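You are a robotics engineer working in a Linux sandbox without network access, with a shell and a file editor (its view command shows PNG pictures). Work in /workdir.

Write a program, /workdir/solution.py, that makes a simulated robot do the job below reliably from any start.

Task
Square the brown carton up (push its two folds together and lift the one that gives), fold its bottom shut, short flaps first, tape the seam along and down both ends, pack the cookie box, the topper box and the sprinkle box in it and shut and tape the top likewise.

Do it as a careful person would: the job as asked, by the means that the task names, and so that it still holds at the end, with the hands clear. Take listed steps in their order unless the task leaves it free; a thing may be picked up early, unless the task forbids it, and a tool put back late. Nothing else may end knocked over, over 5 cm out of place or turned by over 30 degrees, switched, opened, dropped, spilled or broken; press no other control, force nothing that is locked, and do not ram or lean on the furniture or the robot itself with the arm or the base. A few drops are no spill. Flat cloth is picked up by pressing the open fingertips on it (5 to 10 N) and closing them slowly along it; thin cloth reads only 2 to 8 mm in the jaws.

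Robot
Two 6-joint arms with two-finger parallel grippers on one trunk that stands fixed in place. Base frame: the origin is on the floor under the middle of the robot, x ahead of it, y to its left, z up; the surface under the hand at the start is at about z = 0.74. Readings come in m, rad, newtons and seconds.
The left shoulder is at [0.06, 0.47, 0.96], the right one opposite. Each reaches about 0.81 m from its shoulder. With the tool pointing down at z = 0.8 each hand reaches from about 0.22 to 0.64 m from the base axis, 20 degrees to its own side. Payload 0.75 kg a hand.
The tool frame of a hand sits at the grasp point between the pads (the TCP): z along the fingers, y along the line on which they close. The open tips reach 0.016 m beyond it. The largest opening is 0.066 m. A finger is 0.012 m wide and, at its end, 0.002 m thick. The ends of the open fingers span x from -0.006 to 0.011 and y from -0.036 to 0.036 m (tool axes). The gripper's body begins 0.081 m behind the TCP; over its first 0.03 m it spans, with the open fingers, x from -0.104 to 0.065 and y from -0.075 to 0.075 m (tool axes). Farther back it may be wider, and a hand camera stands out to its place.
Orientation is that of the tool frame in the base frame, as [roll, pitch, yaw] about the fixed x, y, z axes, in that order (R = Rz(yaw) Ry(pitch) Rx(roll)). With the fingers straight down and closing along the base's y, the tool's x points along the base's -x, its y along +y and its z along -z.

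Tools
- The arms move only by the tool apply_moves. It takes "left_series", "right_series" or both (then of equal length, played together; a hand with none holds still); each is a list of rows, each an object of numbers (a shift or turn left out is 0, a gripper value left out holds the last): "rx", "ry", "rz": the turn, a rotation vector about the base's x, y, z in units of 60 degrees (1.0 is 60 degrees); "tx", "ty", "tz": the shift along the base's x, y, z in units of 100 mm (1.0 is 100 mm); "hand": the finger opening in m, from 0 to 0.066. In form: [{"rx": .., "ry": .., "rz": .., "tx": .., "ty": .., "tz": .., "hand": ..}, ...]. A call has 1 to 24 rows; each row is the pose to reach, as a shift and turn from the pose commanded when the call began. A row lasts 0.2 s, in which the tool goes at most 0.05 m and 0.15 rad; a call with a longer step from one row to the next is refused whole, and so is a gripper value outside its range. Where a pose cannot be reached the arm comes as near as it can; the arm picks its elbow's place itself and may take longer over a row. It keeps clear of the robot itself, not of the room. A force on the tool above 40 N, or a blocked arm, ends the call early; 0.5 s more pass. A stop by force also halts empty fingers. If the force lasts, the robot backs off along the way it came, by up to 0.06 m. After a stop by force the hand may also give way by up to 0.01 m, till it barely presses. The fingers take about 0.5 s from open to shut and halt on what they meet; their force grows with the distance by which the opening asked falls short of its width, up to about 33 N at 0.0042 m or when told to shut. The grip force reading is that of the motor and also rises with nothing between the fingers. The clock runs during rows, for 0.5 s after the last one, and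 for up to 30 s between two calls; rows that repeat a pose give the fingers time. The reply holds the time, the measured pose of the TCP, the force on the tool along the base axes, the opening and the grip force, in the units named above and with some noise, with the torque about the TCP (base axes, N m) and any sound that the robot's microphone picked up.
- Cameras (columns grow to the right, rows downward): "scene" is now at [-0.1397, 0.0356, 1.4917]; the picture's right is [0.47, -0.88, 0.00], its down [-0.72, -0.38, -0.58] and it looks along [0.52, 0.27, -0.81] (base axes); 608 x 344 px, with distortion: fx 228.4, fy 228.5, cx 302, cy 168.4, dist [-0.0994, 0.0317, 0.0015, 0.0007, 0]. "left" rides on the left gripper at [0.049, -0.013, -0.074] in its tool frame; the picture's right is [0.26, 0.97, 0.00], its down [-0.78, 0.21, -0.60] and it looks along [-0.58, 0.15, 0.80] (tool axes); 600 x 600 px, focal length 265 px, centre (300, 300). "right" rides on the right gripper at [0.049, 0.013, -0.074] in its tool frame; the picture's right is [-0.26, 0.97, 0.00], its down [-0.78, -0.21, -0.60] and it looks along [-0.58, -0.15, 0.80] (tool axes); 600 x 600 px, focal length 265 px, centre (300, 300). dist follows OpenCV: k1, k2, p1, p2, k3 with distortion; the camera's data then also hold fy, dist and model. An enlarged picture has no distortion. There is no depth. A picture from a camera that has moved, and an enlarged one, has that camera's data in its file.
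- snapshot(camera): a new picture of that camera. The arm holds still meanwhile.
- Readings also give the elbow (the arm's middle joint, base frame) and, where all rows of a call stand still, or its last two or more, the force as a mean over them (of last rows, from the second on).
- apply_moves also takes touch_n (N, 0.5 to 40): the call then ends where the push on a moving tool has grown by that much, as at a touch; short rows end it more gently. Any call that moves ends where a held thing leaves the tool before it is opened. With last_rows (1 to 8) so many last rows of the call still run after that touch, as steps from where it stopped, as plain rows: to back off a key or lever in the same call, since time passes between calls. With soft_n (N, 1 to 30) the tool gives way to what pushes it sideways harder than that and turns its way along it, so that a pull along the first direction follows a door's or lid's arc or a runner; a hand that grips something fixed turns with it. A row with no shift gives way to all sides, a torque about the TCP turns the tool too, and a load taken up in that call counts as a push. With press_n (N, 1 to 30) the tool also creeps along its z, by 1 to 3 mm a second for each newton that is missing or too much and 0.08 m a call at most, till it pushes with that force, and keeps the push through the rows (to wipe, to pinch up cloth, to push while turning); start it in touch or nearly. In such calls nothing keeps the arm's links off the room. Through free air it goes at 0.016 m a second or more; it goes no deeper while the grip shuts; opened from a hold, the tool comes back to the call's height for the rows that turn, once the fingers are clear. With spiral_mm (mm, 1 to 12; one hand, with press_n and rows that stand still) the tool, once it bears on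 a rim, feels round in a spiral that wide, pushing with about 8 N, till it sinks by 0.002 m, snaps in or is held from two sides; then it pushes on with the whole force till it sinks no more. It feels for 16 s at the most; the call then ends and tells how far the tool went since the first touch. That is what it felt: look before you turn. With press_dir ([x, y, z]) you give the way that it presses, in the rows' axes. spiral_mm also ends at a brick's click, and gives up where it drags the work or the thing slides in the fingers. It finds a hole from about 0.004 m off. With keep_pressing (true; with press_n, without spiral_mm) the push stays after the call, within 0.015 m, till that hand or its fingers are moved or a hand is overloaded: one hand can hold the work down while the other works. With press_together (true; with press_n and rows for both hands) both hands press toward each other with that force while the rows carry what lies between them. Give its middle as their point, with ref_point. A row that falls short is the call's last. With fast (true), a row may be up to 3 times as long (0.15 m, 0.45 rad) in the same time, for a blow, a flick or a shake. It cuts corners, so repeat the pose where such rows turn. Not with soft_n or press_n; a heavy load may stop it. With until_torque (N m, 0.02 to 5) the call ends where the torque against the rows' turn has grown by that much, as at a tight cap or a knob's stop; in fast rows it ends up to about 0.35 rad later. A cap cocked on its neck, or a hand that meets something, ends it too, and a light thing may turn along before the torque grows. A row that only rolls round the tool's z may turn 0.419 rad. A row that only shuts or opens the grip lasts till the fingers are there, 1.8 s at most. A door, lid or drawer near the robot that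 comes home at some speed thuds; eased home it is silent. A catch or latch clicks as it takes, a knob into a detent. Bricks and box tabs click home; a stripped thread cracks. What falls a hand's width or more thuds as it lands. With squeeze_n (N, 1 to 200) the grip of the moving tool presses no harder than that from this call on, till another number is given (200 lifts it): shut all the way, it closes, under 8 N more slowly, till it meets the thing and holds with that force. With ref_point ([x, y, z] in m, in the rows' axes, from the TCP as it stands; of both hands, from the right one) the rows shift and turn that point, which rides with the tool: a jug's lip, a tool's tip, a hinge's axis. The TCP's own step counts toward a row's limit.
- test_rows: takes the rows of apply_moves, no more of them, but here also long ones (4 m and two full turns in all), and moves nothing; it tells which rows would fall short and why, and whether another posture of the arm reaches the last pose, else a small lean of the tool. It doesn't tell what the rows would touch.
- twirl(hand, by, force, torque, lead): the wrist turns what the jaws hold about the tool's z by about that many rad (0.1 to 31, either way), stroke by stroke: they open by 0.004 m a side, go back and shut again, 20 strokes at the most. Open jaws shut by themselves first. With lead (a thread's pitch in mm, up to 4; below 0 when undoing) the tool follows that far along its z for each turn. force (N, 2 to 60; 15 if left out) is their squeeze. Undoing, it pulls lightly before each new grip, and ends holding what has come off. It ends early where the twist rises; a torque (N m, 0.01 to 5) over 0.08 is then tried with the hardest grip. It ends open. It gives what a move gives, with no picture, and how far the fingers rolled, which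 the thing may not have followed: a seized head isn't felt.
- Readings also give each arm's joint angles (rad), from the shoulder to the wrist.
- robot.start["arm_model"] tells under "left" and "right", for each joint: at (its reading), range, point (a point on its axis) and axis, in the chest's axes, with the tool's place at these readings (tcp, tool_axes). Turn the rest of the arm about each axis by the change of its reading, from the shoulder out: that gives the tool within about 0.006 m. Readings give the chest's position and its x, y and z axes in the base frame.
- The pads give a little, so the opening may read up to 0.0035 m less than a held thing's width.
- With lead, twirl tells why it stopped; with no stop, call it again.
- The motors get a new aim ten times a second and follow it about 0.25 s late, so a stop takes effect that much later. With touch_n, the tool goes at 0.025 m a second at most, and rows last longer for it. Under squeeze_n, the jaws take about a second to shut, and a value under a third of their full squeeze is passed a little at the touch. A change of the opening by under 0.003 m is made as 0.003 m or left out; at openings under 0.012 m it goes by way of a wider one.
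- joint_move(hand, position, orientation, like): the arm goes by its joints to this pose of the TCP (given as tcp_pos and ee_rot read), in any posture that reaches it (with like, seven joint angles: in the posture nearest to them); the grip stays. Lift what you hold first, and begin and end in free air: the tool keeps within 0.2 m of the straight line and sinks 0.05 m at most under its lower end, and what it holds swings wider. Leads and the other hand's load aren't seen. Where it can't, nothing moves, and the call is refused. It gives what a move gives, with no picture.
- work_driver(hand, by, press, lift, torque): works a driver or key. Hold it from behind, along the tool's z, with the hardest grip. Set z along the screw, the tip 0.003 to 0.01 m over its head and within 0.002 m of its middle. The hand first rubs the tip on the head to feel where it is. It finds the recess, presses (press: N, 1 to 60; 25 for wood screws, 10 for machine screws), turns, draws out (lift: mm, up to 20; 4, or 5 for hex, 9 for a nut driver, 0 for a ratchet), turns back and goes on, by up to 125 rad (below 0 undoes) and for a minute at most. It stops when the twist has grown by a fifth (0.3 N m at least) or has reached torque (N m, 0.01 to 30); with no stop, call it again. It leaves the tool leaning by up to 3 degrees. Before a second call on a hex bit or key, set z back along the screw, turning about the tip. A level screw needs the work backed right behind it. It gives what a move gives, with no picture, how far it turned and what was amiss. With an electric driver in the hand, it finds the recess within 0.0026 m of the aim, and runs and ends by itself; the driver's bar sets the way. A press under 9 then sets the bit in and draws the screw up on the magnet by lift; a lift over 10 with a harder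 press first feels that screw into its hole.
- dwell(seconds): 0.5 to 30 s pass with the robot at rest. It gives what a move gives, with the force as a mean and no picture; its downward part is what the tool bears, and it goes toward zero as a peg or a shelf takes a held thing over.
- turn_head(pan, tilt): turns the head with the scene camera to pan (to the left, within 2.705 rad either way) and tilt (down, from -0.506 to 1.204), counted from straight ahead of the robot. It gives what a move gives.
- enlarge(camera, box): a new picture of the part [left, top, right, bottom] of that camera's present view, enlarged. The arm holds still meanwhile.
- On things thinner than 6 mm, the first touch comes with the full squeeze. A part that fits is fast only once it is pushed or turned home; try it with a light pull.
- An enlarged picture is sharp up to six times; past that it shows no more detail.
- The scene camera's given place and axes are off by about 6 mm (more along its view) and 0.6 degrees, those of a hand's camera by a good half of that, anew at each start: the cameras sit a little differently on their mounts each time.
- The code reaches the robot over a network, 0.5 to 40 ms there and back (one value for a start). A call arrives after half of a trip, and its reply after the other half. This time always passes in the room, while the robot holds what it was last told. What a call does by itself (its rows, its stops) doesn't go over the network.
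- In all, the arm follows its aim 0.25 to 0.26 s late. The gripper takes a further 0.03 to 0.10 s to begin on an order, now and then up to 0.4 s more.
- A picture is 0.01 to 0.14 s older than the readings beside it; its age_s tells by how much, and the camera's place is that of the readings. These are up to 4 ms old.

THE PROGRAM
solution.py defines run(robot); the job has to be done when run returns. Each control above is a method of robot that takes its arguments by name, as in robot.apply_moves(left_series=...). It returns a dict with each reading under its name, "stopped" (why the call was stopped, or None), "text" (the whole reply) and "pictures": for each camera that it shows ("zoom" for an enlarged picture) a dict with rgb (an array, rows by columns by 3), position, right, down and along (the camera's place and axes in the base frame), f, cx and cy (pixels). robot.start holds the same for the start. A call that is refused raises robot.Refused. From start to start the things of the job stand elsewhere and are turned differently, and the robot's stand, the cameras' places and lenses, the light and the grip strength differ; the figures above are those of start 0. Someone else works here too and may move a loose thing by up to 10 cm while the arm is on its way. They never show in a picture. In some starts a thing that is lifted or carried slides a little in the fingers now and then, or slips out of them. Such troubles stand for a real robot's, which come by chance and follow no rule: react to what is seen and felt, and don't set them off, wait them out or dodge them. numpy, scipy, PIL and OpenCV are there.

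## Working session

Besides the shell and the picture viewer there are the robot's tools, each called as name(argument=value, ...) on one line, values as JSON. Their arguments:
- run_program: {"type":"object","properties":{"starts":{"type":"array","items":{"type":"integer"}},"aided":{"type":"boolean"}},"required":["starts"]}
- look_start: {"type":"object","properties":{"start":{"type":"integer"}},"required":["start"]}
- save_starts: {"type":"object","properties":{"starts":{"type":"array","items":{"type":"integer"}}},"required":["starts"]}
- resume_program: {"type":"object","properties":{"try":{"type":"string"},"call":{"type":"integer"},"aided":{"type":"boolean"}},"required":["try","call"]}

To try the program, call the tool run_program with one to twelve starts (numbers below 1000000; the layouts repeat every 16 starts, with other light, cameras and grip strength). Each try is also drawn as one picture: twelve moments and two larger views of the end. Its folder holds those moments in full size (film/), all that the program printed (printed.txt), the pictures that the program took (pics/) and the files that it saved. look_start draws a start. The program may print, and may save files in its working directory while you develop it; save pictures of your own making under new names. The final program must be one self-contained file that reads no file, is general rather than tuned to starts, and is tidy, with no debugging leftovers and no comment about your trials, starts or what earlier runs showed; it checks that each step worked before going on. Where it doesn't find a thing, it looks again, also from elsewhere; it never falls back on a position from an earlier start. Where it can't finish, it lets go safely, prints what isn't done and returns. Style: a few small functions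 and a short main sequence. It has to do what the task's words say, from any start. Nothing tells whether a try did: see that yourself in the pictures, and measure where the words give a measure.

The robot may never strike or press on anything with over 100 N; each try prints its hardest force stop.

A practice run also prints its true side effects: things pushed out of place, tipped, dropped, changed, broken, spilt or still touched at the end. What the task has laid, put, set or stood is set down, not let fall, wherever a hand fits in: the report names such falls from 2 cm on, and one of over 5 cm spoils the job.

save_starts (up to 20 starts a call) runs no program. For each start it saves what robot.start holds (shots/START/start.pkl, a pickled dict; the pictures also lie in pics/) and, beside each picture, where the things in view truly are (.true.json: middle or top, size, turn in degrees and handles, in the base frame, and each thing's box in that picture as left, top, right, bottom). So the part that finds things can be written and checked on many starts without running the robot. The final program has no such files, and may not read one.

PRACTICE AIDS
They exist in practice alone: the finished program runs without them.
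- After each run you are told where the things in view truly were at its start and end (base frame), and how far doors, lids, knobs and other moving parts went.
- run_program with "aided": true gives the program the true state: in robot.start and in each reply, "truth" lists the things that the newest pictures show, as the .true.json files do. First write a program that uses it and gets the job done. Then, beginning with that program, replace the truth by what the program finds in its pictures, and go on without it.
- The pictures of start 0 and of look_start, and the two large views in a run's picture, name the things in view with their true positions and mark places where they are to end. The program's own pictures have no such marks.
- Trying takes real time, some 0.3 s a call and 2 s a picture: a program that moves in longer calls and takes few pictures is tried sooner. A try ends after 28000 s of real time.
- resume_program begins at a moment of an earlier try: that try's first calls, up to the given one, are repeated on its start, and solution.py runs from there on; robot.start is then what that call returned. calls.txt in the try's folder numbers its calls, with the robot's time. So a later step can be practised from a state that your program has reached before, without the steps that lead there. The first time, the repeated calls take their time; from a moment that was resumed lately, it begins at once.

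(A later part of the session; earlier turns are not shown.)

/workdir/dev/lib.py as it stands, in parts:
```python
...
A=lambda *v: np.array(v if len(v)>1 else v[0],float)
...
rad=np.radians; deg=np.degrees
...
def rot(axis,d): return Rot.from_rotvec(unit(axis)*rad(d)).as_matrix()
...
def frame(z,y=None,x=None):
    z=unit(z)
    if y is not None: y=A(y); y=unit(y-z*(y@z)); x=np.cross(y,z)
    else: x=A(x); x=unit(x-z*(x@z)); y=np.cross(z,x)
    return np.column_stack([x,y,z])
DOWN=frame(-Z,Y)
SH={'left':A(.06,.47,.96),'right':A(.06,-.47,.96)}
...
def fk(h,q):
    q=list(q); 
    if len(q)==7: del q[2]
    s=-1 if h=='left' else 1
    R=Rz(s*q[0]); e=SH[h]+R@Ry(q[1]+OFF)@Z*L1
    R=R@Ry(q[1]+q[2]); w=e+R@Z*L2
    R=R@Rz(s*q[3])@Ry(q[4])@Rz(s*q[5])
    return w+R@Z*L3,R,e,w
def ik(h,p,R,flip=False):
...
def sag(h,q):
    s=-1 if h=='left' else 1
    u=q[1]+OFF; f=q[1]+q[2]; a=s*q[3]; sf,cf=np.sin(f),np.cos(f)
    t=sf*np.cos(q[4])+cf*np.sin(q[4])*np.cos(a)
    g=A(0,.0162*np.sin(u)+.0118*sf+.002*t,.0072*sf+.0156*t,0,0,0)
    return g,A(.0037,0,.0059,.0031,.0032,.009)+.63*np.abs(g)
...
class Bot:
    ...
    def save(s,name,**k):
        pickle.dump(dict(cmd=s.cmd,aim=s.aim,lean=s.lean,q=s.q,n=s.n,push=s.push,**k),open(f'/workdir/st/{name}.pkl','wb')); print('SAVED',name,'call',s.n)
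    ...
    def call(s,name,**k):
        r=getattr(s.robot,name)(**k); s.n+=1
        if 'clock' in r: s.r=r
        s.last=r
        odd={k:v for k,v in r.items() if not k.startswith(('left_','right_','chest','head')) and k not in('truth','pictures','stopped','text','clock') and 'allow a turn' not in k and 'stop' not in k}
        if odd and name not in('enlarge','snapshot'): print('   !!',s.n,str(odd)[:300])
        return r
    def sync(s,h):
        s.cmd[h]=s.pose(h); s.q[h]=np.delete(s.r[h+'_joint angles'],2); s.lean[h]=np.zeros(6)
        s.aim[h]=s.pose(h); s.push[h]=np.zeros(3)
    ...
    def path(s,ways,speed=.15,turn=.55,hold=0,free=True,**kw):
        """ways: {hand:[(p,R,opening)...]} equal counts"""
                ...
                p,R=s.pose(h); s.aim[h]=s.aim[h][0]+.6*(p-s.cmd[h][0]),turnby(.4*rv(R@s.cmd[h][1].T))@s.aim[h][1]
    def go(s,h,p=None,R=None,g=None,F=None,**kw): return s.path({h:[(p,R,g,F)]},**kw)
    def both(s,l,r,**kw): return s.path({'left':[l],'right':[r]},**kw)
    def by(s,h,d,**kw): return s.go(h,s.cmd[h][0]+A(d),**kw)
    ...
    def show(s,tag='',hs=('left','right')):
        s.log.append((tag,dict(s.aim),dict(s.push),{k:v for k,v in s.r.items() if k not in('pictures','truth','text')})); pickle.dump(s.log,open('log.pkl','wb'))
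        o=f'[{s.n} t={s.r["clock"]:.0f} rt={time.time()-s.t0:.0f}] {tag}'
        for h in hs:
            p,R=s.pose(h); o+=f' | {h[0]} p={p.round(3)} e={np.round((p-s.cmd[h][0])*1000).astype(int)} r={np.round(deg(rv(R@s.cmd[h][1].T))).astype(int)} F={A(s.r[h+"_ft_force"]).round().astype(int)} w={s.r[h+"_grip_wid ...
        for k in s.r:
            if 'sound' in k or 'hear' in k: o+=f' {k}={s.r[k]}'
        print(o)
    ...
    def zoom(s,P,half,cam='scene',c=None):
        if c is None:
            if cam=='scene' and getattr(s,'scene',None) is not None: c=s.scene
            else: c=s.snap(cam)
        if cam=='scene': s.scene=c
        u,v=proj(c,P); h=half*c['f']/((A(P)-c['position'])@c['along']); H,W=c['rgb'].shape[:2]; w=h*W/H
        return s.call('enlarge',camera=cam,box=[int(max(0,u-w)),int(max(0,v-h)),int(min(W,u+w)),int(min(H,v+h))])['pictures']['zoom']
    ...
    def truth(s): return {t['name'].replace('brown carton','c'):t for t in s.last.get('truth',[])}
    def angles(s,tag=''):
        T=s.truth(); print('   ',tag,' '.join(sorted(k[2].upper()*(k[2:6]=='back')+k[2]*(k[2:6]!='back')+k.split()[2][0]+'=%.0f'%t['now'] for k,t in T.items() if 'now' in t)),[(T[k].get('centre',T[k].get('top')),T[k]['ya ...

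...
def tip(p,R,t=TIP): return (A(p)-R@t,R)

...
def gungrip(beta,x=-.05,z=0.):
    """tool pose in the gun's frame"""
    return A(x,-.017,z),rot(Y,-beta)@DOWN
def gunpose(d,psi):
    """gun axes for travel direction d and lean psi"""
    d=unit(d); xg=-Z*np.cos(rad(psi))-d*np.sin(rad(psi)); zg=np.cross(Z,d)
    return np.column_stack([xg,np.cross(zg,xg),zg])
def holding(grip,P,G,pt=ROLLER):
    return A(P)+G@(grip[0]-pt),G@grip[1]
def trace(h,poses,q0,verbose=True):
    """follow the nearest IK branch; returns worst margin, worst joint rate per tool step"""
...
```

run_program(starts=[8], aided=true)

```text
start 8: the program ran to its end; ended at 31 s after 29 calls; force stops 0; side effects: tape gun is still touched; picture: runs/016_start8/film.png
truly, at the start (base frame, m): brown carton middle [0.423, 0.14, 0.742], turned -90.0 degrees; cookie box middle [0.437, 0.342, 0.759], turned 0.0 degrees; brown carton inside top [0.381, 0.14, 0.818], turned -90.0 degrees; topper box middle [0.613, 0.227, 0.757], turned -118.0 degrees; sprinkle box middle [0.621, -0.114, 0.758], turned -77.0 degrees; brown carton back bottom flap middle [0.337, -0.01, 0.751], turned to 0.0 degrees (shut 90.0, open 0.0); brown carton back wall middle [0.423, -0.01, 0.751], turned to 178.0 degrees (shut 90.0, open 0.0); brown carton front bottom flap middle [0.337, 0.14, 0.742], turned to 0.0 degrees (shut 90.0, open 0.0); brown carton back top flap middle [0.509, -0.01, 0.751], turned to 0.0 degrees (shut 90.0, open 0.0); brown carton left bottom flap middle [0.34, 0.175, 0.748], turned to 0.0 degrees (shut 90.0, open 0.0); brown carton left wall middle [0.423, 0.175, 0.748], turned to 2.0 degrees (shut 90.0, open 0.0); brown carton left top flap middle [0.505, 0.175, 0.748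], turned to 0.0 degrees (shut 90.0, open 0.0); brown carton front top flap middle [0.509, 0.14, 0.742], turned to 0.0 degrees (shut 90.0, open 0.0); red tape gun middle [0.452, -0.321, 0.769], turned 10.0 degrees
truly, at the end (base frame, m): brown carton middle [0.423, 0.14, 0.742], turned -90.0 degrees; cookie box middle [0.437, 0.342, 0.759], turned 0.0 degrees; brown carton inside top [0.381, 0.14, 0.818], turned -90.0 degrees; topper box middle [0.613, 0.227, 0.757], turned -118.0 degrees; sprinkle box middle [0.621, -0.114, 0.758], turned -77.0 degrees; red tape gun middle [0.398, -0.046, 0.983], turned 172.0 degrees; brown carton back wall middle [0.423, -0.01, 0.751], turned to 178.0 degrees (shut 90.0, open 0.0); brown carton back bottom flap middle [0.337, -0.01, 0.751], turned to 0.0 degrees (shut 90.0, open 0.0); brown carton back top flap middle [0.509, -0.01, 0.751], turned to 0.4 degrees (shut 90.0, open 0.0); brown carton left wall middle [0.423, 0.175, 0.748], turned to 2.0 degrees (shut 90.0, open 0.0); brown carton left bottom flap middle [0.34, 0.175, 0.748], turned to 0.0 degrees (shut 90.0, open 0.0); brown carton left top flap middle [0.505, 0.175, 0.748], turned to 0.0 degrees (shut 90.0, open 0.0); brown carton front bottom flap middle [0.337, 0.14, 0.742], turned to -0.0 degrees (shut 90.0, open 0.0); brown carton front top flap middle [0.509, 0.14, 0.742], turned to 0.0 degrees (shut 90.0, open 0.0)
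truly, parts that move: brown carton back bottom flap turns from 90 (shut) to 0 (open) degrees: 0 at the start, 0 to 0 on the way, 0 at the end; brown carton back wall turns from 90 (shut) to 0 (open) degrees: 178 at the start, 178 to 178 on the way, 178 at the end; brown carton front bottom flap turns from 90 (shut) to 0 (open) degrees: 0 at the start, 0 to 0 on the way, -0 at the end; brown carton back top flap turns from 90 (shut) to 0 (open) degrees: 0 at the start, 0 to 0.4 on the way, 0.4 at the end; brown carton left bottom flap turns from 90 (shut) to 0 (open) degrees: 0 at the start, 0 to 0 on the way, 0 at the end; brown carton left wall turns from 90 (shut) to 0 (open) degrees: 2 at the start, 2 to 2 on the way, 2 at the end; brown carton left top flap turns from 90 (shut) to 0 (open) degrees: 0 at the start, 0 to 0 on the way, 0 at the end; brown carton front top flap turns from 90 (shut) to 0 (open) degrees: 0 at the start, 0 to 0 on the way, 0 at the end
[11 t=17 rt=37] stood | r p=[ 0.5   -0.038  0.97 ] e=[-2  3  0] r=[0 0 0] F=[ 1  1 -2] w=22.0
    gun [0.513, -0.041, 0.925] -10.0 88 [-0.12, 0.15, 0.0] [0.381, 0.14, 0.818] ['red tape gun']
SAVED gun1 call 13
[14 t=18 rt=43] down | r p=[ 0.501 -0.042  0.955] e=[ 0 -1  5] r=[0 0 0] F=[-3 -2  7] w=22.0
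    gun [0.514, -0.044, 0.91] -8.0 88 [-0.16, 0.22, 0.01] [0.381, 0.137, 0.822] ['red tape gun']
[16 t=19 rt=48] roll | r p=[ 0.476 -0.046  0.955] e=[ 5 -5  5] r=[ 0 -1 -1] F=[6 3 0] w=22.0
    gun [0.489, -0.049, 0.911] -11.0 88 [0.01, 0.01, 0.09] [0.381, 0.137, 0.822] ['red tape gun']
[18 t=21 rt=53] roll | r p=[ 0.437 -0.046  0.954] e=[ 6 -5  5] r=[ 0 -1 -1] F=[5 2 0] w=22.0
    gun [0.45, -0.05, 0.911] -10.0 88 [-0.06, 0.06, -0.04] [0.381, 0.137, 0.822] ['red tape gun']
[20 t=22 rt=58] roll | r p=[ 0.387 -0.046  0.954] e=[ 6 -5  4] r=[ 0 -1 -1] F=[4 2 0] w=22.0
    gun [0.399, -0.051, 0.911] -9.0 88 [-0.05, 0.05, -0.04] [0.381, 0.137, 0.822] ['red tape gun']
[22 t=23 rt=63] lift | r p=[ 0.375 -0.044  0.969] e=[ 4 -3 -1] r=[ 0  1 -1] F=[ 4  2 -8] w=22.0
    gun [0.386, -0.049, 0.925] -11.0 88 [0.08, 0.07, 0.08] [0.381, 0.14, 0.818] ['red tape gun']
[24 t=26 rt=70] tilt | r p=[ 0.517 -0.044  0.907] e=[ 4 -3  4] r=[-1  0  0] F=[-7 -3 -1] w=21.6
    gun [0.493, -0.045, 0.854] 179.0 91 [0.1, -0.11, -0.01] [0.381, 0.14, 0.818] ['red tape gun']
[26 t=27 rt=74] pull | r p=[ 0.474 -0.044  0.912] e=[ 2 -3 -1] r=[-1  0  0] F=[ 7  4 -8] w=21.6
    gun [0.45, -0.046, 0.859] 180.0 91 [-0.05, -0.1, 0.08] [0.381, 0.14, 0.818] ['red tape gun']
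[28 t=30 rt=83] up | r p=[ 0.398 -0.044  1.036] e=[ 3 -3 -2] r=[ 0  0 -1] F=[ 6  3 -5] w=21.6
    gun [0.398, -0.046, 0.983] 172.0 91 [0.06, 0.07, 0.12] [0.381, 0.14, 0.818] ['red tape gun']
```

```bash
cd /workdir; dev/m 3 0.9
```

```text
(no output)
```

View /workdir/v/a.png

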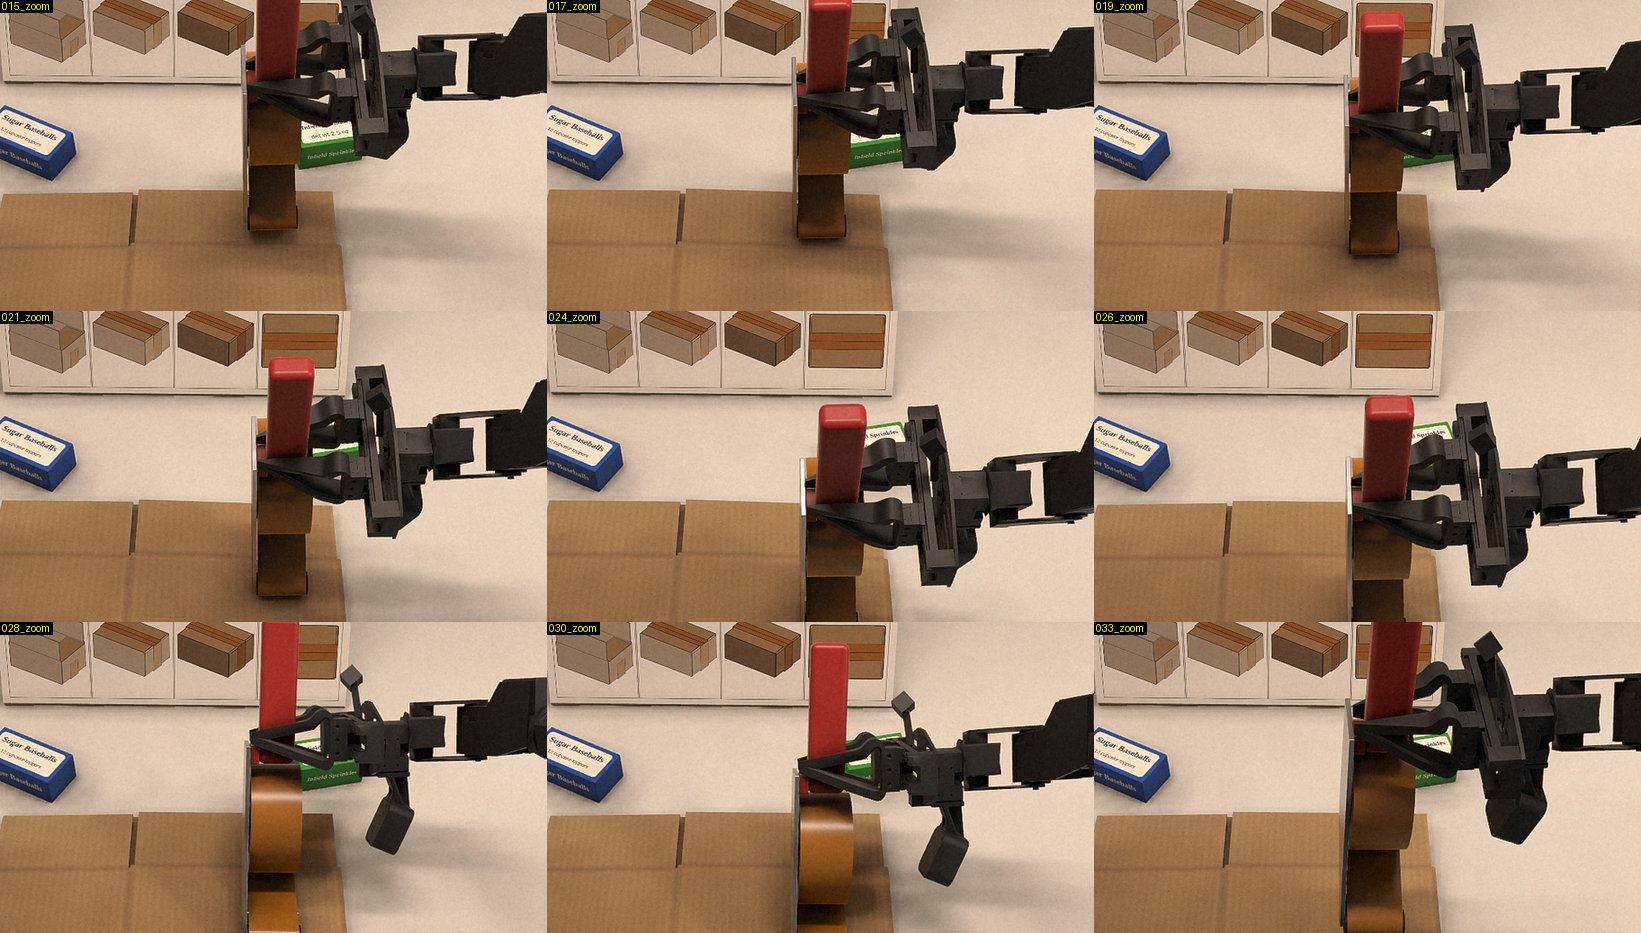

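```bash
cd /workdir; cat > solution.py <<'E'
import sys; sys.path.insert(0,'/workdir/dev')
from lib import *
def run(robot):
    b=Bot(robot,'/workdir/st/gun1.pkl'); h='right'
    def look(tag,P,half=.12):
        b.show(tag,('right',)); b.zoom(P,half); T=b.truth(); t=T.get('red tape gun')
        if t: print('    gun',t['centre'],t['yaw'],t['tilt'],b.r['right_wrist_torque'],T['c inside']['top'],[k for k in T if 'tape' in k])
    g=gungrip(0,-.04,-.009)
    d=-X; C=A(.45,-.03,.75+.012); G=gunpose(d,10); V=A(.42,-.03,.78)
    b.go(h,*holding(g,C+A(0,0,.02),G)); b.go(h)
    b.go(h,*holding(g,C+A(0,0,.0),G),speed=.03,F=(0,0,-15),free=False,hold=5); look('down',V)
    for x in (.04,.1):
        b.go(h,*holding(g,C+A(-x,0,.0),G),speed=.05,free=False); look('roll',V)
    b.go(h,*holding(g,C+A(-.1,0,.03),G),F=(0,0,2.5),speed=.05,free=False); look('lift',V)
    G=gunpose(d,-30); C=A(.4,-.06,.762)
    b.go(h,*holding(g,C+A(0,0,.02),G)); b.go(h)
    b.go(h,*holding(g,C+A(0,0,.0),G),speed=.03,F=(0,0,-5),free=False,hold=5); look('down',V)
    for x in (.04,.08):
        b.go(h,*holding(g,C+A(-x,0,.0),G),speed=.05,free=False); look('roll',V)
    b.go(h,*holding(g,C+A(-.08,0,.03),G),F=(0,0,2.5),speed=.05,free=False); look('lift',V)
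    b.go(h,*holding(g,C+A(-.08,-.05,.05),gunpose(d,10)),speed=.05,free=False); look('away',V)
E
```

```text
(no output)
```

resume_program(try="runs/016_start8", call=13, aided=true)

```text
start 8: the program ran to its end; ended at 38 s after 23 calls; force stops 0; side effects: tape gun is still touched; picture: runs/017_start8/film.png
truly, at the start (base frame, m): brown carton middle [0.423, 0.14, 0.742], turned -90.0 degrees; cookie box middle [0.437, 0.342, 0.759], turned 0.0 degrees; brown carton inside top [0.381, 0.14, 0.818], turned -90.0 degrees; topper box middle [0.613, 0.227, 0.757], turned -118.0 degrees; sprinkle box middle [0.621, -0.114, 0.758], turned -77.0 degrees; brown carton back bottom flap middle [0.337, -0.01, 0.751], turned to 0.0 degrees (shut 90.0, open 0.0); brown carton back wall middle [0.423, -0.01, 0.751], turned to 178.0 degrees (shut 90.0, open 0.0); brown carton front bottom flap middle [0.337, 0.14, 0.742], turned to 0.0 degrees (shut 90.0, open 0.0); brown carton back top flap middle [0.509, -0.01, 0.751], turned to 0.0 degrees (shut 90.0, open 0.0); brown carton left bottom flap middle [0.34, 0.175, 0.748], turned to 0.0 degrees (shut 90.0, open 0.0); brown carton left wall middle [0.423, 0.175, 0.748], turned to 2.0 degrees (shut 90.0, open 0.0); brown carton left top flap middle [0.505, 0.175, 0.748], turned to 0.0 degrees (shut 90.0, open 0.0); brown carton front top flap middle [0.509, 0.14, 0.742], turned to 0.0 degrees (shut 90.0, open 0.0); red tape gun middle [0.452, -0.321, 0.769], turned 10.0 degrees
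truly, at the end (base frame, m): brown carton middle [0.423, 0.14, 0.742], turned -90.0 degrees; cookie box middle [0.437, 0.342, 0.759], turned 0.0 degrees; brown carton inside top [0.381, 0.14, 0.818], turned -90.0 degrees; topper box middle [0.613, 0.227, 0.757], turned -118.0 degrees; sprinkle box middle [0.621, -0.114, 0.758], turned -77.0 degrees; red tape gun middle [0.302, -0.105, 0.869], turned 145.0 degrees; brown carton right bottom flap middle [0.341, -0.045, 0.745], turned to 0.5 degrees (shut 90.0, open 0.0); brown carton back bottom flap middle [0.337, -0.01, 0.751], turned to -0.1 degrees (shut 90.0, open 0.0); brown carton back wall middle [0.423, -0.01, 0.751], turned to 178.0 degrees (shut 90.0, open 0.0); brown carton left wall middle [0.423, 0.175, 0.748], turned to 2.0 degrees (shut 90.0, open 0.0); brown carton left bottom flap middle [0.341, 0.175, 0.749], turned to -0.4 degrees (shut 90.0, open 0.0); brown carton back top flap middle [0.509, -0.01, 0.751], turned to 0.0 degrees (shut 90.0, open 0.0); brown carton left top flap middle [0.505, 0.175, 0.748], turned to 0.1 degrees (shut 90.0, open 0.0); brown carton front bottom flap middle [0.337, 0.14, 0.742], turned to 0.8 degrees (shut 90.0, open 0.0); brown carton front top flap middle [0.509, 0.14, 0.742], turned to 0.1 degrees (shut 90.0, open 0.0)
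truly, parts that move: brown carton back bottom flap turns from 90 (shut) to 0 (open) degrees: 0 at the start, -0.5 to 0.4 on the way, -0.1 at the end; brown carton back wall turns from 90 (shut) to 0 (open) degrees: 178 at the start, 178 to 178 on the way, 178 at the end; brown carton front bottom flap turns from 90 (shut) to 0 (open) degrees: 0 at the start, 0 to 0.8 on the way, 0.8 at the end; brown carton back top flap turns from 90 (shut) to 0 (open) degrees: 0 at the start, 0 to 0 on the way, 0 at the end; brown carton left bottom flap turns from 90 (shut) to 0 (open) degrees: 0 at the start, -0.4 to 0 on the way, -0.4 at the end; brown carton left wall turns from 90 (shut) to 0 (open) degrees: 2 at the start, 2 to 2 on the way, 2 at the end; brown carton left top flap turns from 90 (shut) to 0 (open) degrees: 0 at the start, 0 to 0.1 on the way, 0.1 at the end; brown carton front top flap turns from 90 (shut) to 0 (open) degrees: 0 at the start, 0 to 0.1 on the way, 0.1 at the end
[16 t=21 rt=10] down | r p=[ 0.449 -0.02   0.954] e=[-2  1  8] r=[ 0 -1  0] F=[-1 -1 19] w=22.0
    gun [0.461, -0.025, 0.911] -17.0 87 [0.09, 0.39, 0.14] [0.381, 0.137, 0.822] ['red tape gun']
[19 t=22 rt=16] roll | r p=[ 0.418 -0.027  0.953] e=[ 7 -6  6] r=[-1 -2 -1] F=[ 4  2 10] w=22.0
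    gun [0.431, -0.034, 0.912] -22.0 85 [-0.17, -0.29, 0.06] [0.381, 0.137, 0.822] ['red tape gun']
[21 t=24 rt=21] roll | r p=[ 0.358 -0.026  0.952] e=[ 7 -5  5] r=[-1 -2 -1] F=[ 4  2 12] w=22.0
    gun [0.371, -0.034, 0.912] -22.0 85 [-0.29, -0.21, 0.01] [0.381, 0.137, 0.822] ['red tape gun']
[23 t=26 rt=25] lift | r p=[ 0.352 -0.025  0.974] e=[ 1 -4 -3] r=[-1  1  0] F=[ 1 -1 -8] w=22.0
    gun [0.363, -0.033, 0.932] -26.0 85 [0.02, 0.02, 0.07] [0.381, 0.14, 0.818] ['red tape gun']
[27 t=31 rt=36] down | r p=[ 0.537 -0.057  0.941] e=[17 -6 38] r=[ 4 -1 -3] F=[-2 -3 32] w=25.2
    gun [0.454, -0.075, 0.835] -180.0 92 [-0.24, 1.99, 0.12] [0.381, 0.137, 0.822] ['red tape gun']
[29 t=32 rt=40] roll | r p=[ 0.497 -0.056  0.94 ] e=[17 -5 37] r=[ 4 -2 -2] F=[ 9  2 29] w=25.2
    gun [0.417, -0.074, 0.835] -180.0 92 [-0.56, 1.48, 0.21] [0.381, 0.137, 0.822] ['red tape gun']
[31 t=33 rt=43] roll | r p=[ 0.463 -0.058  0.936] e=[24 -8 34] r=[ 4 -2 -3] F=[11  2 30] w=25.2
    gun [0.382, -0.076, 0.835] 180.0 92 [-0.86, 1.52, 0.23] [0.38, 0.137, 0.822] ['red tape gun']
[33 t=34 rt=48] lift | r p=[ 0.446 -0.055  0.941] e=[ 6 -4  8] r=[ 1 -1 -1] F=[6 0 9] w=22.4
    gun [0.374, -0.076, 0.836] -178.0 91 [0.05, 0.73, 0.08] [0.38, 0.137, 0.822] ['red tape gun']
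[35 t=38 rt=56] away | r p=[ 0.311 -0.096  0.989] e=[-11   5  -8] r=[1 1 0] F=[0 4 6] w=24.8
    gun [0.302, -0.105, 0.869] 145.0 95 [0.69, 1.36, -0.15] [0.381, 0.14, 0.818] ['red tape gun']
```

```bash
cd /workdir; dev/m 3 0.9
```

```text
(no output)
```

View /workdir/v/a.png

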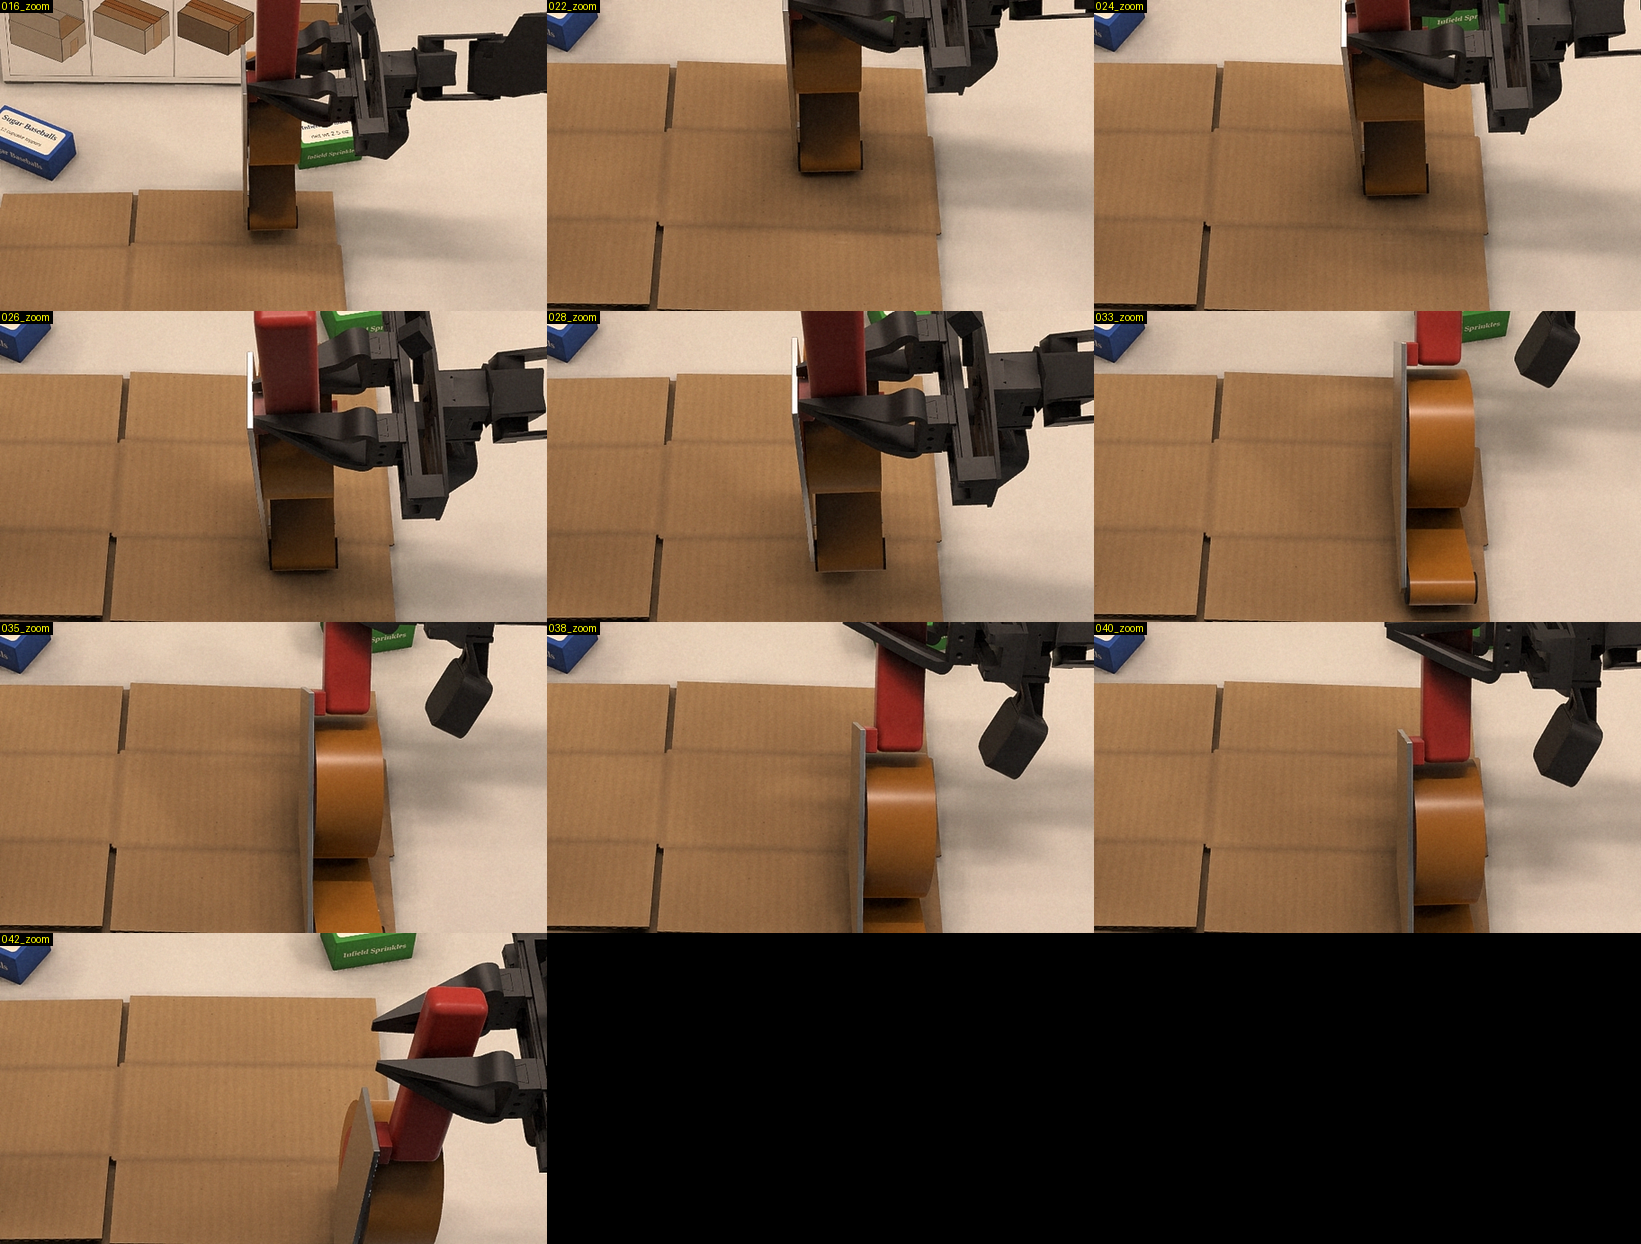

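```bash
cd /workdir; cat runs/017_start8/calls.txt | tail -24 | tr '\n' ';'; ls runs/017_start8 runs/017_start8/film
```

```text
13 16.9 s enlarge;14 17.9 s apply_moves;15 18.6 s apply_moves;16 21.1 s apply_moves;17 21.1 s snapshot;18 21.1 s enlarge;19 22.4 s apply_moves;20 22.4 s enlarge;21 24.1 s apply_moves;22 24.1 s enlarge;23 25.7 s apply_moves;24 25.7 s enlarge;25 27.6 s apply_moves;26 28.3 s apply_moves;27 30.6 s apply_moves;28 30.6 s enlarge;29 31.9 s apply_moves;30 31.9 s enlarge;31 33.2 s apply_moves;32 33.3 s enlarge;33 34.5 s apply_moves;34 34.5 s enlarge;35 38.0 s apply_moves;36 38.0 s enlarge;runs/017_start8:
calls.txt
film
film.png
log.pkl
pics
printed.txt
solution.py

runs/017_start8/film:
00_0s.png
01_6s.png
02_6s.png
03_15s.png
04_21s.png
05_21s.png
06_21s.png
07_21s.png
08_28s.png
09_33s.png
10_33s.png
11_38s.png
```

View /workdir/runs/017_start8/film.png

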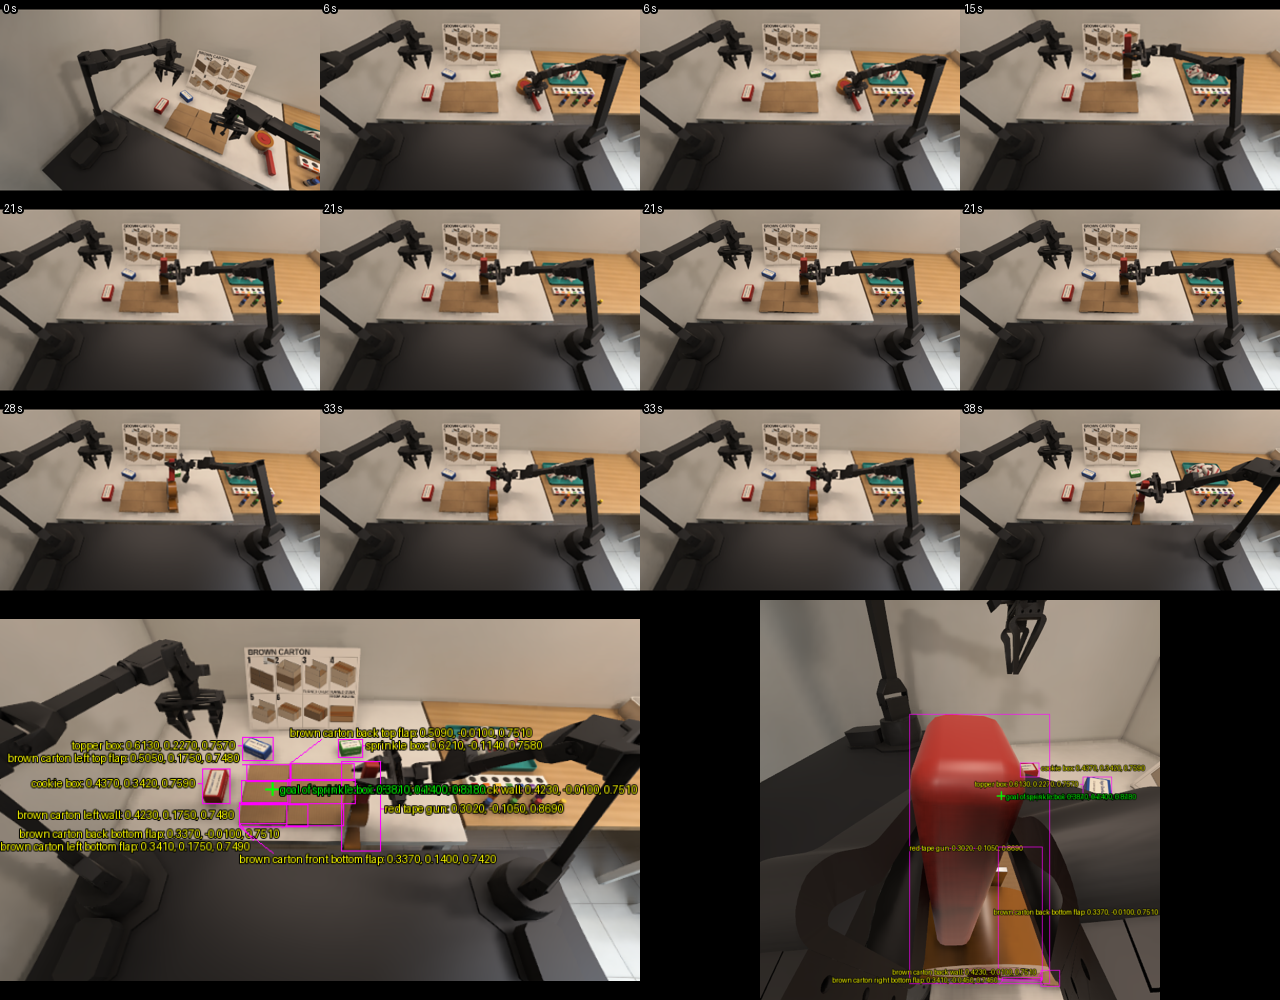

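```bash
cd /workdir
cat >> dev/lib.py <<'E'
def carton(b):
    """true frame of a squared carton: centre, columns u (left->right wall), v (front->back), w (bottom->top)"""
    T=b.truth(); m=[];t=[]
    W={'front':A(0,-.0765,0),'back':A(0,.0765,0),'left':A(-.1115,0,0),'right':A(.1115,0,0)}
    for k,p in W.items():
        for e,s in(('bottom',-1),('top',1)):
            f=T.get(f'c {k} {e} flap')
            if f: m.append(p+Z*s*(.048 if k in('front','back') else .0445)); t.append(f['pivot'])
        f=T.get(f'c {k} wall')
        if f: m.append(p); t.append(f['centre'])
    m=A(m);t=A(t); best=None
    for sg in(1,-1):
        mm=m*A(sg,1,1); r,e=Rot.align_vectors(t-t.mean(0),mm-mm.mean(0))
        if best is None or e<best[0]: best=e,sg,t.mean(0)-r.apply(mm.mean(0)),r.as_matrix()
    return best[2],best[3]
E
python - <<'E'
import re
s=open('/workdir/dev/lib.py').read()
s=s.replace("""print('   ',tag,' '.join(sorted(k[2].upper()*(k[2:6]=='back')+k[2]*(k[2:6]!='back')+k.split()[2][0]+'=%.0f'%t['now'] for k,t in T.items() if 'now' in t)),[(T[k].get('centre',T[k].get('top')),T[k]['yaw'],T[k].get('tilt')) for k in ('c','c inside') if k in T])""",
"""c,R=carton(s); print('   ',tag,' '.join(sorted(k[2].upper()*(k[2:6]=='back')+k[2]*(k[2:6]!='back')+k.split()[2][0]+'=%.0f'%t['now'] for k,t in T.items() if 'now' in t and (abs(t['now'])>.7))),c.round(3),'yaw %.0f'%deg(np.arctan2(R[1,0],R[0,0])),'w',R[:,2].round(2))""")
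open('/workdir/dev/lib.py','w').write(s)
E
cat > dev/t2.py <<'E'
from lib import *
def side(h,C,Q,gap,lean=35,line=45):
    s=1 if h=='left' else -1
    u=rot(Y,line-90)@Z
    z=-s*Y*np.cos(rad(lean))-u*np.sin(rad(lean))
    R=frame(z,x=-u)
    return tip(C+Q@(s*Y*gap),Q@R)
for h in SH:
    q=ik(h,SH[h]*A(0,.7,0)+A(.35,0,1.),DOWN)
    ps=[(SH[h]*A(0,.7,0)+A(.35,0,1.),DOWN)]+[side(h,A(c),rot(Y,a),.113) for c,a in(((.425,.131,.82),0),((.41,.08,.9),20),((.4,.05,.9),60),((.39,.02,.864),90))]
    trace(h,ps,q)
E
cd dev; python t2.py
```

```text
   [0.35  0.329 1.   ] [ 0.45 -0.1   1.89  0.    1.35  0.45] wrist [0.35 0.33 1.2 ] 0.85 0.00
   [0.419 0.257 0.826] [ 0.18  0.5   2.35  2.07  1.   -3.75] wrist [0.34 0.42 0.91] -0.69 0.29
   [0.406 0.206 0.908] [ 0.32  0.21  2.23  1.63  0.78 -2.8 ] wrist [0.36 0.37 1.01] -0.69 0.29
   [0.402 0.176 0.909] [ 0.34  0.38  1.9   1.19  1.09 -1.83] wrist [0.43 0.34 1.02] -0.69 0.29
   [0.396 0.146 0.87 ] [ 0.37  0.66  1.68  1.2   1.35 -1.43] wrist [0.48 0.31 0.95] -0.69 0.29
   [ 0.35  -0.329  1.   ] [ 0.45 -0.1   1.89  0.    1.35  0.45] wrist [ 0.35 -0.33  1.2 ] 0.85 0.00
   [0.419 0.005 0.826] [ 0.84  0.7   1.81 -3.62  0.56  2.56] wrist [ 0.34 -0.16  0.91] -0.56 0.25
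   [ 0.406 -0.046  0.908] [ 0.72  0.4   1.9  -4.51  0.49  3.64] wrist [ 0.36 -0.21  1.01] -1.45 0.25
   [ 0.402 -0.076  0.909] [ 0.55  0.49  1.71 -5.05  0.96  4.62] wrist [ 0.43 -0.24  1.02] -1.99 0.25
   [ 0.396 -0.106  0.87 ] [ 0.45  0.7   1.6  -5.04  1.31  4.91] wrist [ 0.48 -0.27  0.95] -2.00 0.25
```

```bash
cd /workdir; python - <<'E'
s=open('/workdir/dev/lib.py').read()
s=s.replace("    def go(s,h,","""    def jump(s,h,p,R,flip=False):
        q=ik(h,p,R,flip); g,f=sag(h,q); s.lean[h]=np.sign(q-s.q[h]); s.q[h]=q; qa=q-g+f*s.lean[h]; pa,Ra=fk(h,qa)[:2]
        r=s.call('joint_move',hand=h,position=list(map(float,pa)),orientation=list(map(float,Rot.from_matrix(Ra).as_euler('xyz'))),like=list(map(float,np.insert(qa,2,0))))
        if r['stopped']: print('STOP',r['stopped'][:150]); s.sync(h); return r['stopped']
        s.cmd[h]=A(p),R; s.aim[h]=pa,Ra; s.push[h]=np.zeros(3)
        d=np.delete(r[h+'_joint angles'],2)-q
        if np.abs(d).max()>.2: print('   ?? posture',h,q,d)
    def go(s,h,""")
s+='''
def side(h,C,Q,gap,lean=35,line=45):
    s=1 if h=='left' else -1
    u=rot(Y,line-90)@Z
    z=-s*Y*np.cos(rad(lean))-u*np.sin(rad(lean))
    return tip(C+Q@(s*Y*gap),Q@frame(z,x=-u))
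'''
open('/workdir/dev/lib.py','w').write(s)
E
cat > solution.py <<'E'
import sys; sys.path.insert(0,'/workdir/dev')
from lib import *
def run(robot):
    b=Bot(robot,'/workdir/st/open95.pkl'); zl,zr=b.zl,b.zr
    C=A(.41,.08,.85); x=.423; yr=-.12
    def look(tag): b.show(tag); b.zoom(C,.2); b.angles()
    RR=rot(X,40)@DOWN
    def at(a,F): t=rad(a); return tip((x,yr+.002+.15*(1-np.cos(t)),zr-.005+.15*np.sin(t)),RR)+(None,(0,0,-F))
    b.path({'right':[at(95,10)]},speed=.06,free=False)
    b.by('left',(0,.05,.03),free=False); b.by('left',(-.05,.08,.15))
    b.path({'right':[at(105,8),at(115,6),at(125,4),at(133,3)]+[at(k,0) for k in range(125,79,-10)]},speed=.1,free=False); b.by('right',(0,-.06,.03)); look('released')
    c,_=carton(b); I=np.eye(3)
    for h in SH: b.jump(h,*side(h,c+A(0,0,.06),I,.17),flip=True)
    def hold(c,Q,gap,F=0,g=None): return [side(h,c,Q,gap)+(g,Q@Y*F*s) for h,s in(('left',-1),('right',1))]
    b.both(*hold(c,I,.135,g=.055)); look('near')
    b.both(*hold(c,I,.117),speed=.04,free=False); b.both(*hold(c,I,.115,6),free=False,hold=2); look('held')
    b.both(*hold(c+A(-.01,-.03,.07),I,.115,6),free=False); look('lifted')
    e=A(.39,.02,.864)
    W=[hold(e+A(0,0,.035),rot(Y,a),.115,6) for a in(45,90)]
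    b.path({'left':[w[0] for w in W],'right':[w[1] for w in W]},free=False); look('turned')
    b.both(*hold(e,rot(Y,90),.115,6),free=False,speed=.05); look('down')
    b.both(*hold(e,rot(Y,90),.125),free=False,speed=.05);b.both(*hold(e+A(0,0,.03),rot(Y,90),.17),free=False); look('free')
    b.save('stood')
E
```

```text
(no output)
```

resume_program(try="runs/012_start11", call=27, aided=true)

```text
start 11: the program ran to its end; ended at 46 s after 23 calls; force stops 0; side effects: none; picture: runs/018_start11/film.png
truly, at the start (base frame, m): cookie box middle [0.619, 0.215, 0.759], turned -132.0 degrees; brown carton inside top [0.381, 0.14, 0.818], turned -90.0 degrees; topper box middle [0.625, 0.426, 0.757], turned 88.0 degrees; sprinkle box middle [0.505, -0.179, 0.758], turned 169.0 degrees; brown carton back bottom flap middle [0.337, -0.01, 0.751], turned to 0.0 degrees (shut 90.0, open 0.0); brown carton back wall middle [0.423, -0.01, 0.751], turned to 178.0 degrees (shut 90.0, open 0.0); brown carton front bottom flap middle [0.337, 0.14, 0.742], turned to 0.0 degrees (shut 90.0, open 0.0); brown carton left bottom flap middle [0.341, 0.175, 0.748], turned to 0.0 degrees (shut 90.0, open 0.0); brown carton back top flap middle [0.509, -0.01, 0.751], turned to 0.0 degrees (shut 90.0, open 0.0); brown carton left wall middle [0.423, 0.175, 0.748], turned to 2.0 degrees (shut 90.0, open 0.0); brown carton front top flap middle [0.509, 0.14, 0.742], turned to 0.0 degrees (shut 90.0, open 0.0); brown carton left top flap middle [0.505, 0.175, 0.748], turned to 0.0 degrees (shut 90.0, open 0.0); red tape gun middle [0.452, -0.321, 0.769], turned 10.0 degrees
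truly, at the end (base frame, m): brown carton middle [0.413, 0.165, 0.742], turned -87.0 degrees; cookie box middle [0.619, 0.215, 0.759], turned -132.0 degrees; brown carton inside top [0.371, 0.163, 0.818], turned -87.0 degrees; topper box middle [0.625, 0.426, 0.757], turned 88.0 degrees; sprinkle box middle [0.505, -0.179, 0.758], turned 169.0 degrees; brown carton left wall middle [0.409, 0.223, 0.797], turned to 43.9 degrees (shut 90.0, open 0.0); brown carton left bottom flap middle [0.327, 0.218, 0.797], turned to 0.0 degrees (shut 90.0, open 0.0); brown carton left top flap middle [0.492, 0.228, 0.797], turned to 0.0 degrees (shut 90.0, open 0.0); brown carton back wall middle [0.419, 0.058, 0.85], turned to 136.1 degrees (shut 90.0, open 0.0); brown carton back bottom flap middle [0.333, 0.053, 0.85], turned to 0.0 degrees (shut 90.0, open 0.0); brown carton front bottom flap middle [0.327, 0.16, 0.742], turned to 0.1 degrees (shut 90.0, open 0.0); brown carton back top flap middle [0.506, 0.063, 0.85], turned to 0.0 degrees (shut 90.0, open 0.0); brown carton right wall middle [0.423, 0.0, 0.794], turned to 43.9 degrees (shut 90.0, open 0.0); brown carton right bottom flap middle [0.341, -0.004, 0.795], turned to 1.3 degrees (shut 90.0, open 0.0); red tape gun middle [0.452, -0.321, 0.769], turned 10.0 degrees; brown carton right top flap middle [0.505, 0.006, 0.794], turned to 0.0 degrees (shut 90.0, open 0.0)
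truly, parts that move: brown carton back bottom flap turns from 90 (shut) to 0 (open) degrees: 0 at the start, 0 to 0 on the way, 0 at the end; brown carton back wall turns from 90 (shut) to 0 (open) degrees: 178 at the start, 85.2 to 178 on the way, 136.1 at the end; brown carton front bottom flap turns from 90 (shut) to 0 (open) degrees: 0 at the start, 0 to 0.1 on the way, 0.1 at the end; brown carton left bottom flap turns from 90 (shut) to 0 (open) degrees: 0 at the start, 0 to 0 on the way, 0 at the end; brown carton back top flap turns from 90 (shut) to 0 (open) degrees: 0 at the start, 0 to 0 on the way, 0 at the end; brown carton left wall turns from 90 (shut) to 0 (open) degrees: 2 at the start, 2 to 94.8 on the way, 43.9 at the end; brown carton front top flap turns from 90 (shut) to 0 (open) degrees: 0 at the start, 0 to 0.5 on the way, 0.5 at the end; brown carton left top flap turns from 90 (shut) to 0 (open) degrees: 0 at the start, 0 to 0 on the way, 0 at the end
[32 t=28 rt=23] released | l p=[0.371 0.39  0.932] e=[-2  0 -2] r=[0 0 0] F=[ 1  0 -2] w=0.0 | r p=[ 0.422 -0.05   0.932] e=[-1  1  0] r=[0 0 0] F=[ 6  5 -1] w=0.0
     Bw=108 lw=72 rw=72 [0.421 0.103 0.814] yaw 89 w [ 1.   -0.02 -0.01]
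[37 t=35 rt=36] near | l p=[0.418 0.25  0.823] e=[ 3 -1  2] r=[ 0 -1  0] F=[-2  0  3] w=55.2 | r p=[ 0.42  -0.042  0.827] e=[5 3 6] r=[ 0 -1  0] F=[-2 -3  3] w=54.7
     Bw=108 lw=72 rw=72 [0.421 0.104 0.815] yaw 90 w [ 1.   -0.01  0.  ]
[40 t=38 rt=42] held | l p=[0.414 0.225 0.822] e=[-1 -6  1] r=[ 0 -1 -1] F=[-1  3  2] w=55.2 | r p=[ 0.412 -0.018  0.824] e=[-3  8  3] r=[ 1 -1  1] F=[-2 -4  2] w=54.7
     Bw=114 lw=66 rw=66 [0.443 0.098 0.837] yaw 100 w [0.99 0.17 0.  ]
[42 t=39 rt=47] lifted | l p=[0.399 0.197 0.891] e=[-6 -4  0] r=[ 0  0 -1] F=[ 1  1 -2] w=55.2 | r p=[ 0.394 -0.049  0.889] e=[-11   6  -1] r=[0 0 1] F=[ 3  2 -4] w=54.7
     Bw=114 lw=66 rw=66 [0.444 0.091 0.831] yaw 100 w [ 0.98  0.18 -0.  ]
[44 t=42 rt=57] turned | l p=[0.39  0.138 0.907] e=[ -7 -10   1] r=[0 0 0] F=[-4  2  2] w=55.2 | r p=[ 0.386 -0.101  0.903] e=[-10   7  -2] r=[0 0 1] F=[-4 -1  2] w=54.7
     Bw=123 lw=57 rb=1 rw=57 [0.416 0.058 0.804] yaw 95 w [ 1.    0.08 -0.02]
[46 t=44 rt=61] down | l p=[0.39  0.138 0.872] e=[ -7 -10   1] r=[ 0  0 -1] F=[0 0 2] w=55.2 | r p=[ 0.387 -0.102  0.868] e=[-10   6  -2] r=[0 0 1] F=[-3 -1  4] w=54.7
     Bw=143 lw=37 rb=1 rw=37 [0.415 0.073 0.783] yaw 93 w [ 1.    0.06 -0.06]
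[49 t=46 rt=67] free | l p=[0.393 0.206 0.898] e=[-3  2 -3] r=[0 0 0] F=[ 5 -2 -3] w=55.2 | r p=[ 0.394 -0.166  0.897] e=[-3 -2 -4] r=[0 0 0] F=[ 5  3 -3] w=54.7
     Bw=136 lw=44 rb=1 rw=44 [0.416 0.103 0.791] yaw 92 w [ 1.    0.03 -0.04]
SAVED stood call 50
```

```bash
cd /workdir; N=7 dev/m 3 0.85; head -c 1500 $(ls -d runs/* | tail -1)/printed.txt
```

```text
[32 t=28 rt=23] released | l p=[0.371 0.39  0.932] e=[-2  0 -2] r=[0 0 0] F=[ 1  0 -2] w=0.0 | r p=[ 0.422 -0.05   0.932] e=[-1  1  0] r=[0 0 0] F=[ 6  5 -1] w=0.0
     Bw=108 lw=72 rw=72 [0.421 0.103 0.814] yaw 89 w [ 1.   -0.02 -0.01]
[37 t=35 rt=36] near | l p=[0.418 0.25  0.823] e=[ 3 -1  2] r=[ 0 -1  0] F=[-2  0  3] w=55.2 | r p=[ 0.42  -0.042  0.827] e=[5 3 6] r=[ 0 -1  0] F=[-2 -3  3] w=54.7
     Bw=108 lw=72 rw=72 [0.421 0.104 0.815] yaw 90 w [ 1.   -0.01  0.  ]
[40 t=38 rt=42] held | l p=[0.414 0.225 0.822] e=[-1 -6  1] r=[ 0 -1 -1] F=[-1  3  2] w=55.2 | r p=[ 0.412 -0.018  0.824] e=[-3  8  3] r=[ 1 -1  1] F=[-2 -4  2] w=54.7
     Bw=114 lw=66 rw=66 [0.443 0.098 0.837] yaw 100 w [0.99 0.17 0.  ]
[42 t=39 rt=47] lifted | l p=[0.399 0.197 0.891] e=[-6 -4  0] r=[ 0  0 -1] F=[ 1  1 -2] w=55.2 | r p=[ 0.394 -0.049  0.889] e=[-11   6  -1] r=[0 0 1] F=[ 3  2 -4] w=54.7
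     Bw=114 lw=66 rw=66 [0.444 0.091 0.831] yaw 100 w [ 0.98  0.18 -0.  ]
[44 t=42 rt=57] turned | l p=[0.39  0.138 0.907] e=[ -7 -10   1] r=[0 0 0] F=[-4  2  2] w=55.2 | r p=[ 0.386 -0.101  0.903] e=[-10   7  -2] r=[0 0 1] F=[-4 -1  2] w=54.7
     Bw=123 lw=57 rb=1 rw=57 [0.416 0.058 0.804] yaw 95 w [ 1.    0.08 -0.02]
[46 t=44 rt=61] down | l p=[0.39  0.138 0.872] e=[ -7 -10   1] r=[ 0  0 -1] F=[0 0 2] w=55.2 | r p=[ 0.387 -0.102  0.868] e=[-10   6  -2] r=[0 0 1] F=[-3 -1  4] w=54.7
     Bw=143 lw=37 rb=1 rw=37 [0.415 0.073 0.783] yaw 93 w [ 1.    0.06 -0.06]
[49 t=46 rt=67] free | l p=[0.393 0.206 0.898] e
```

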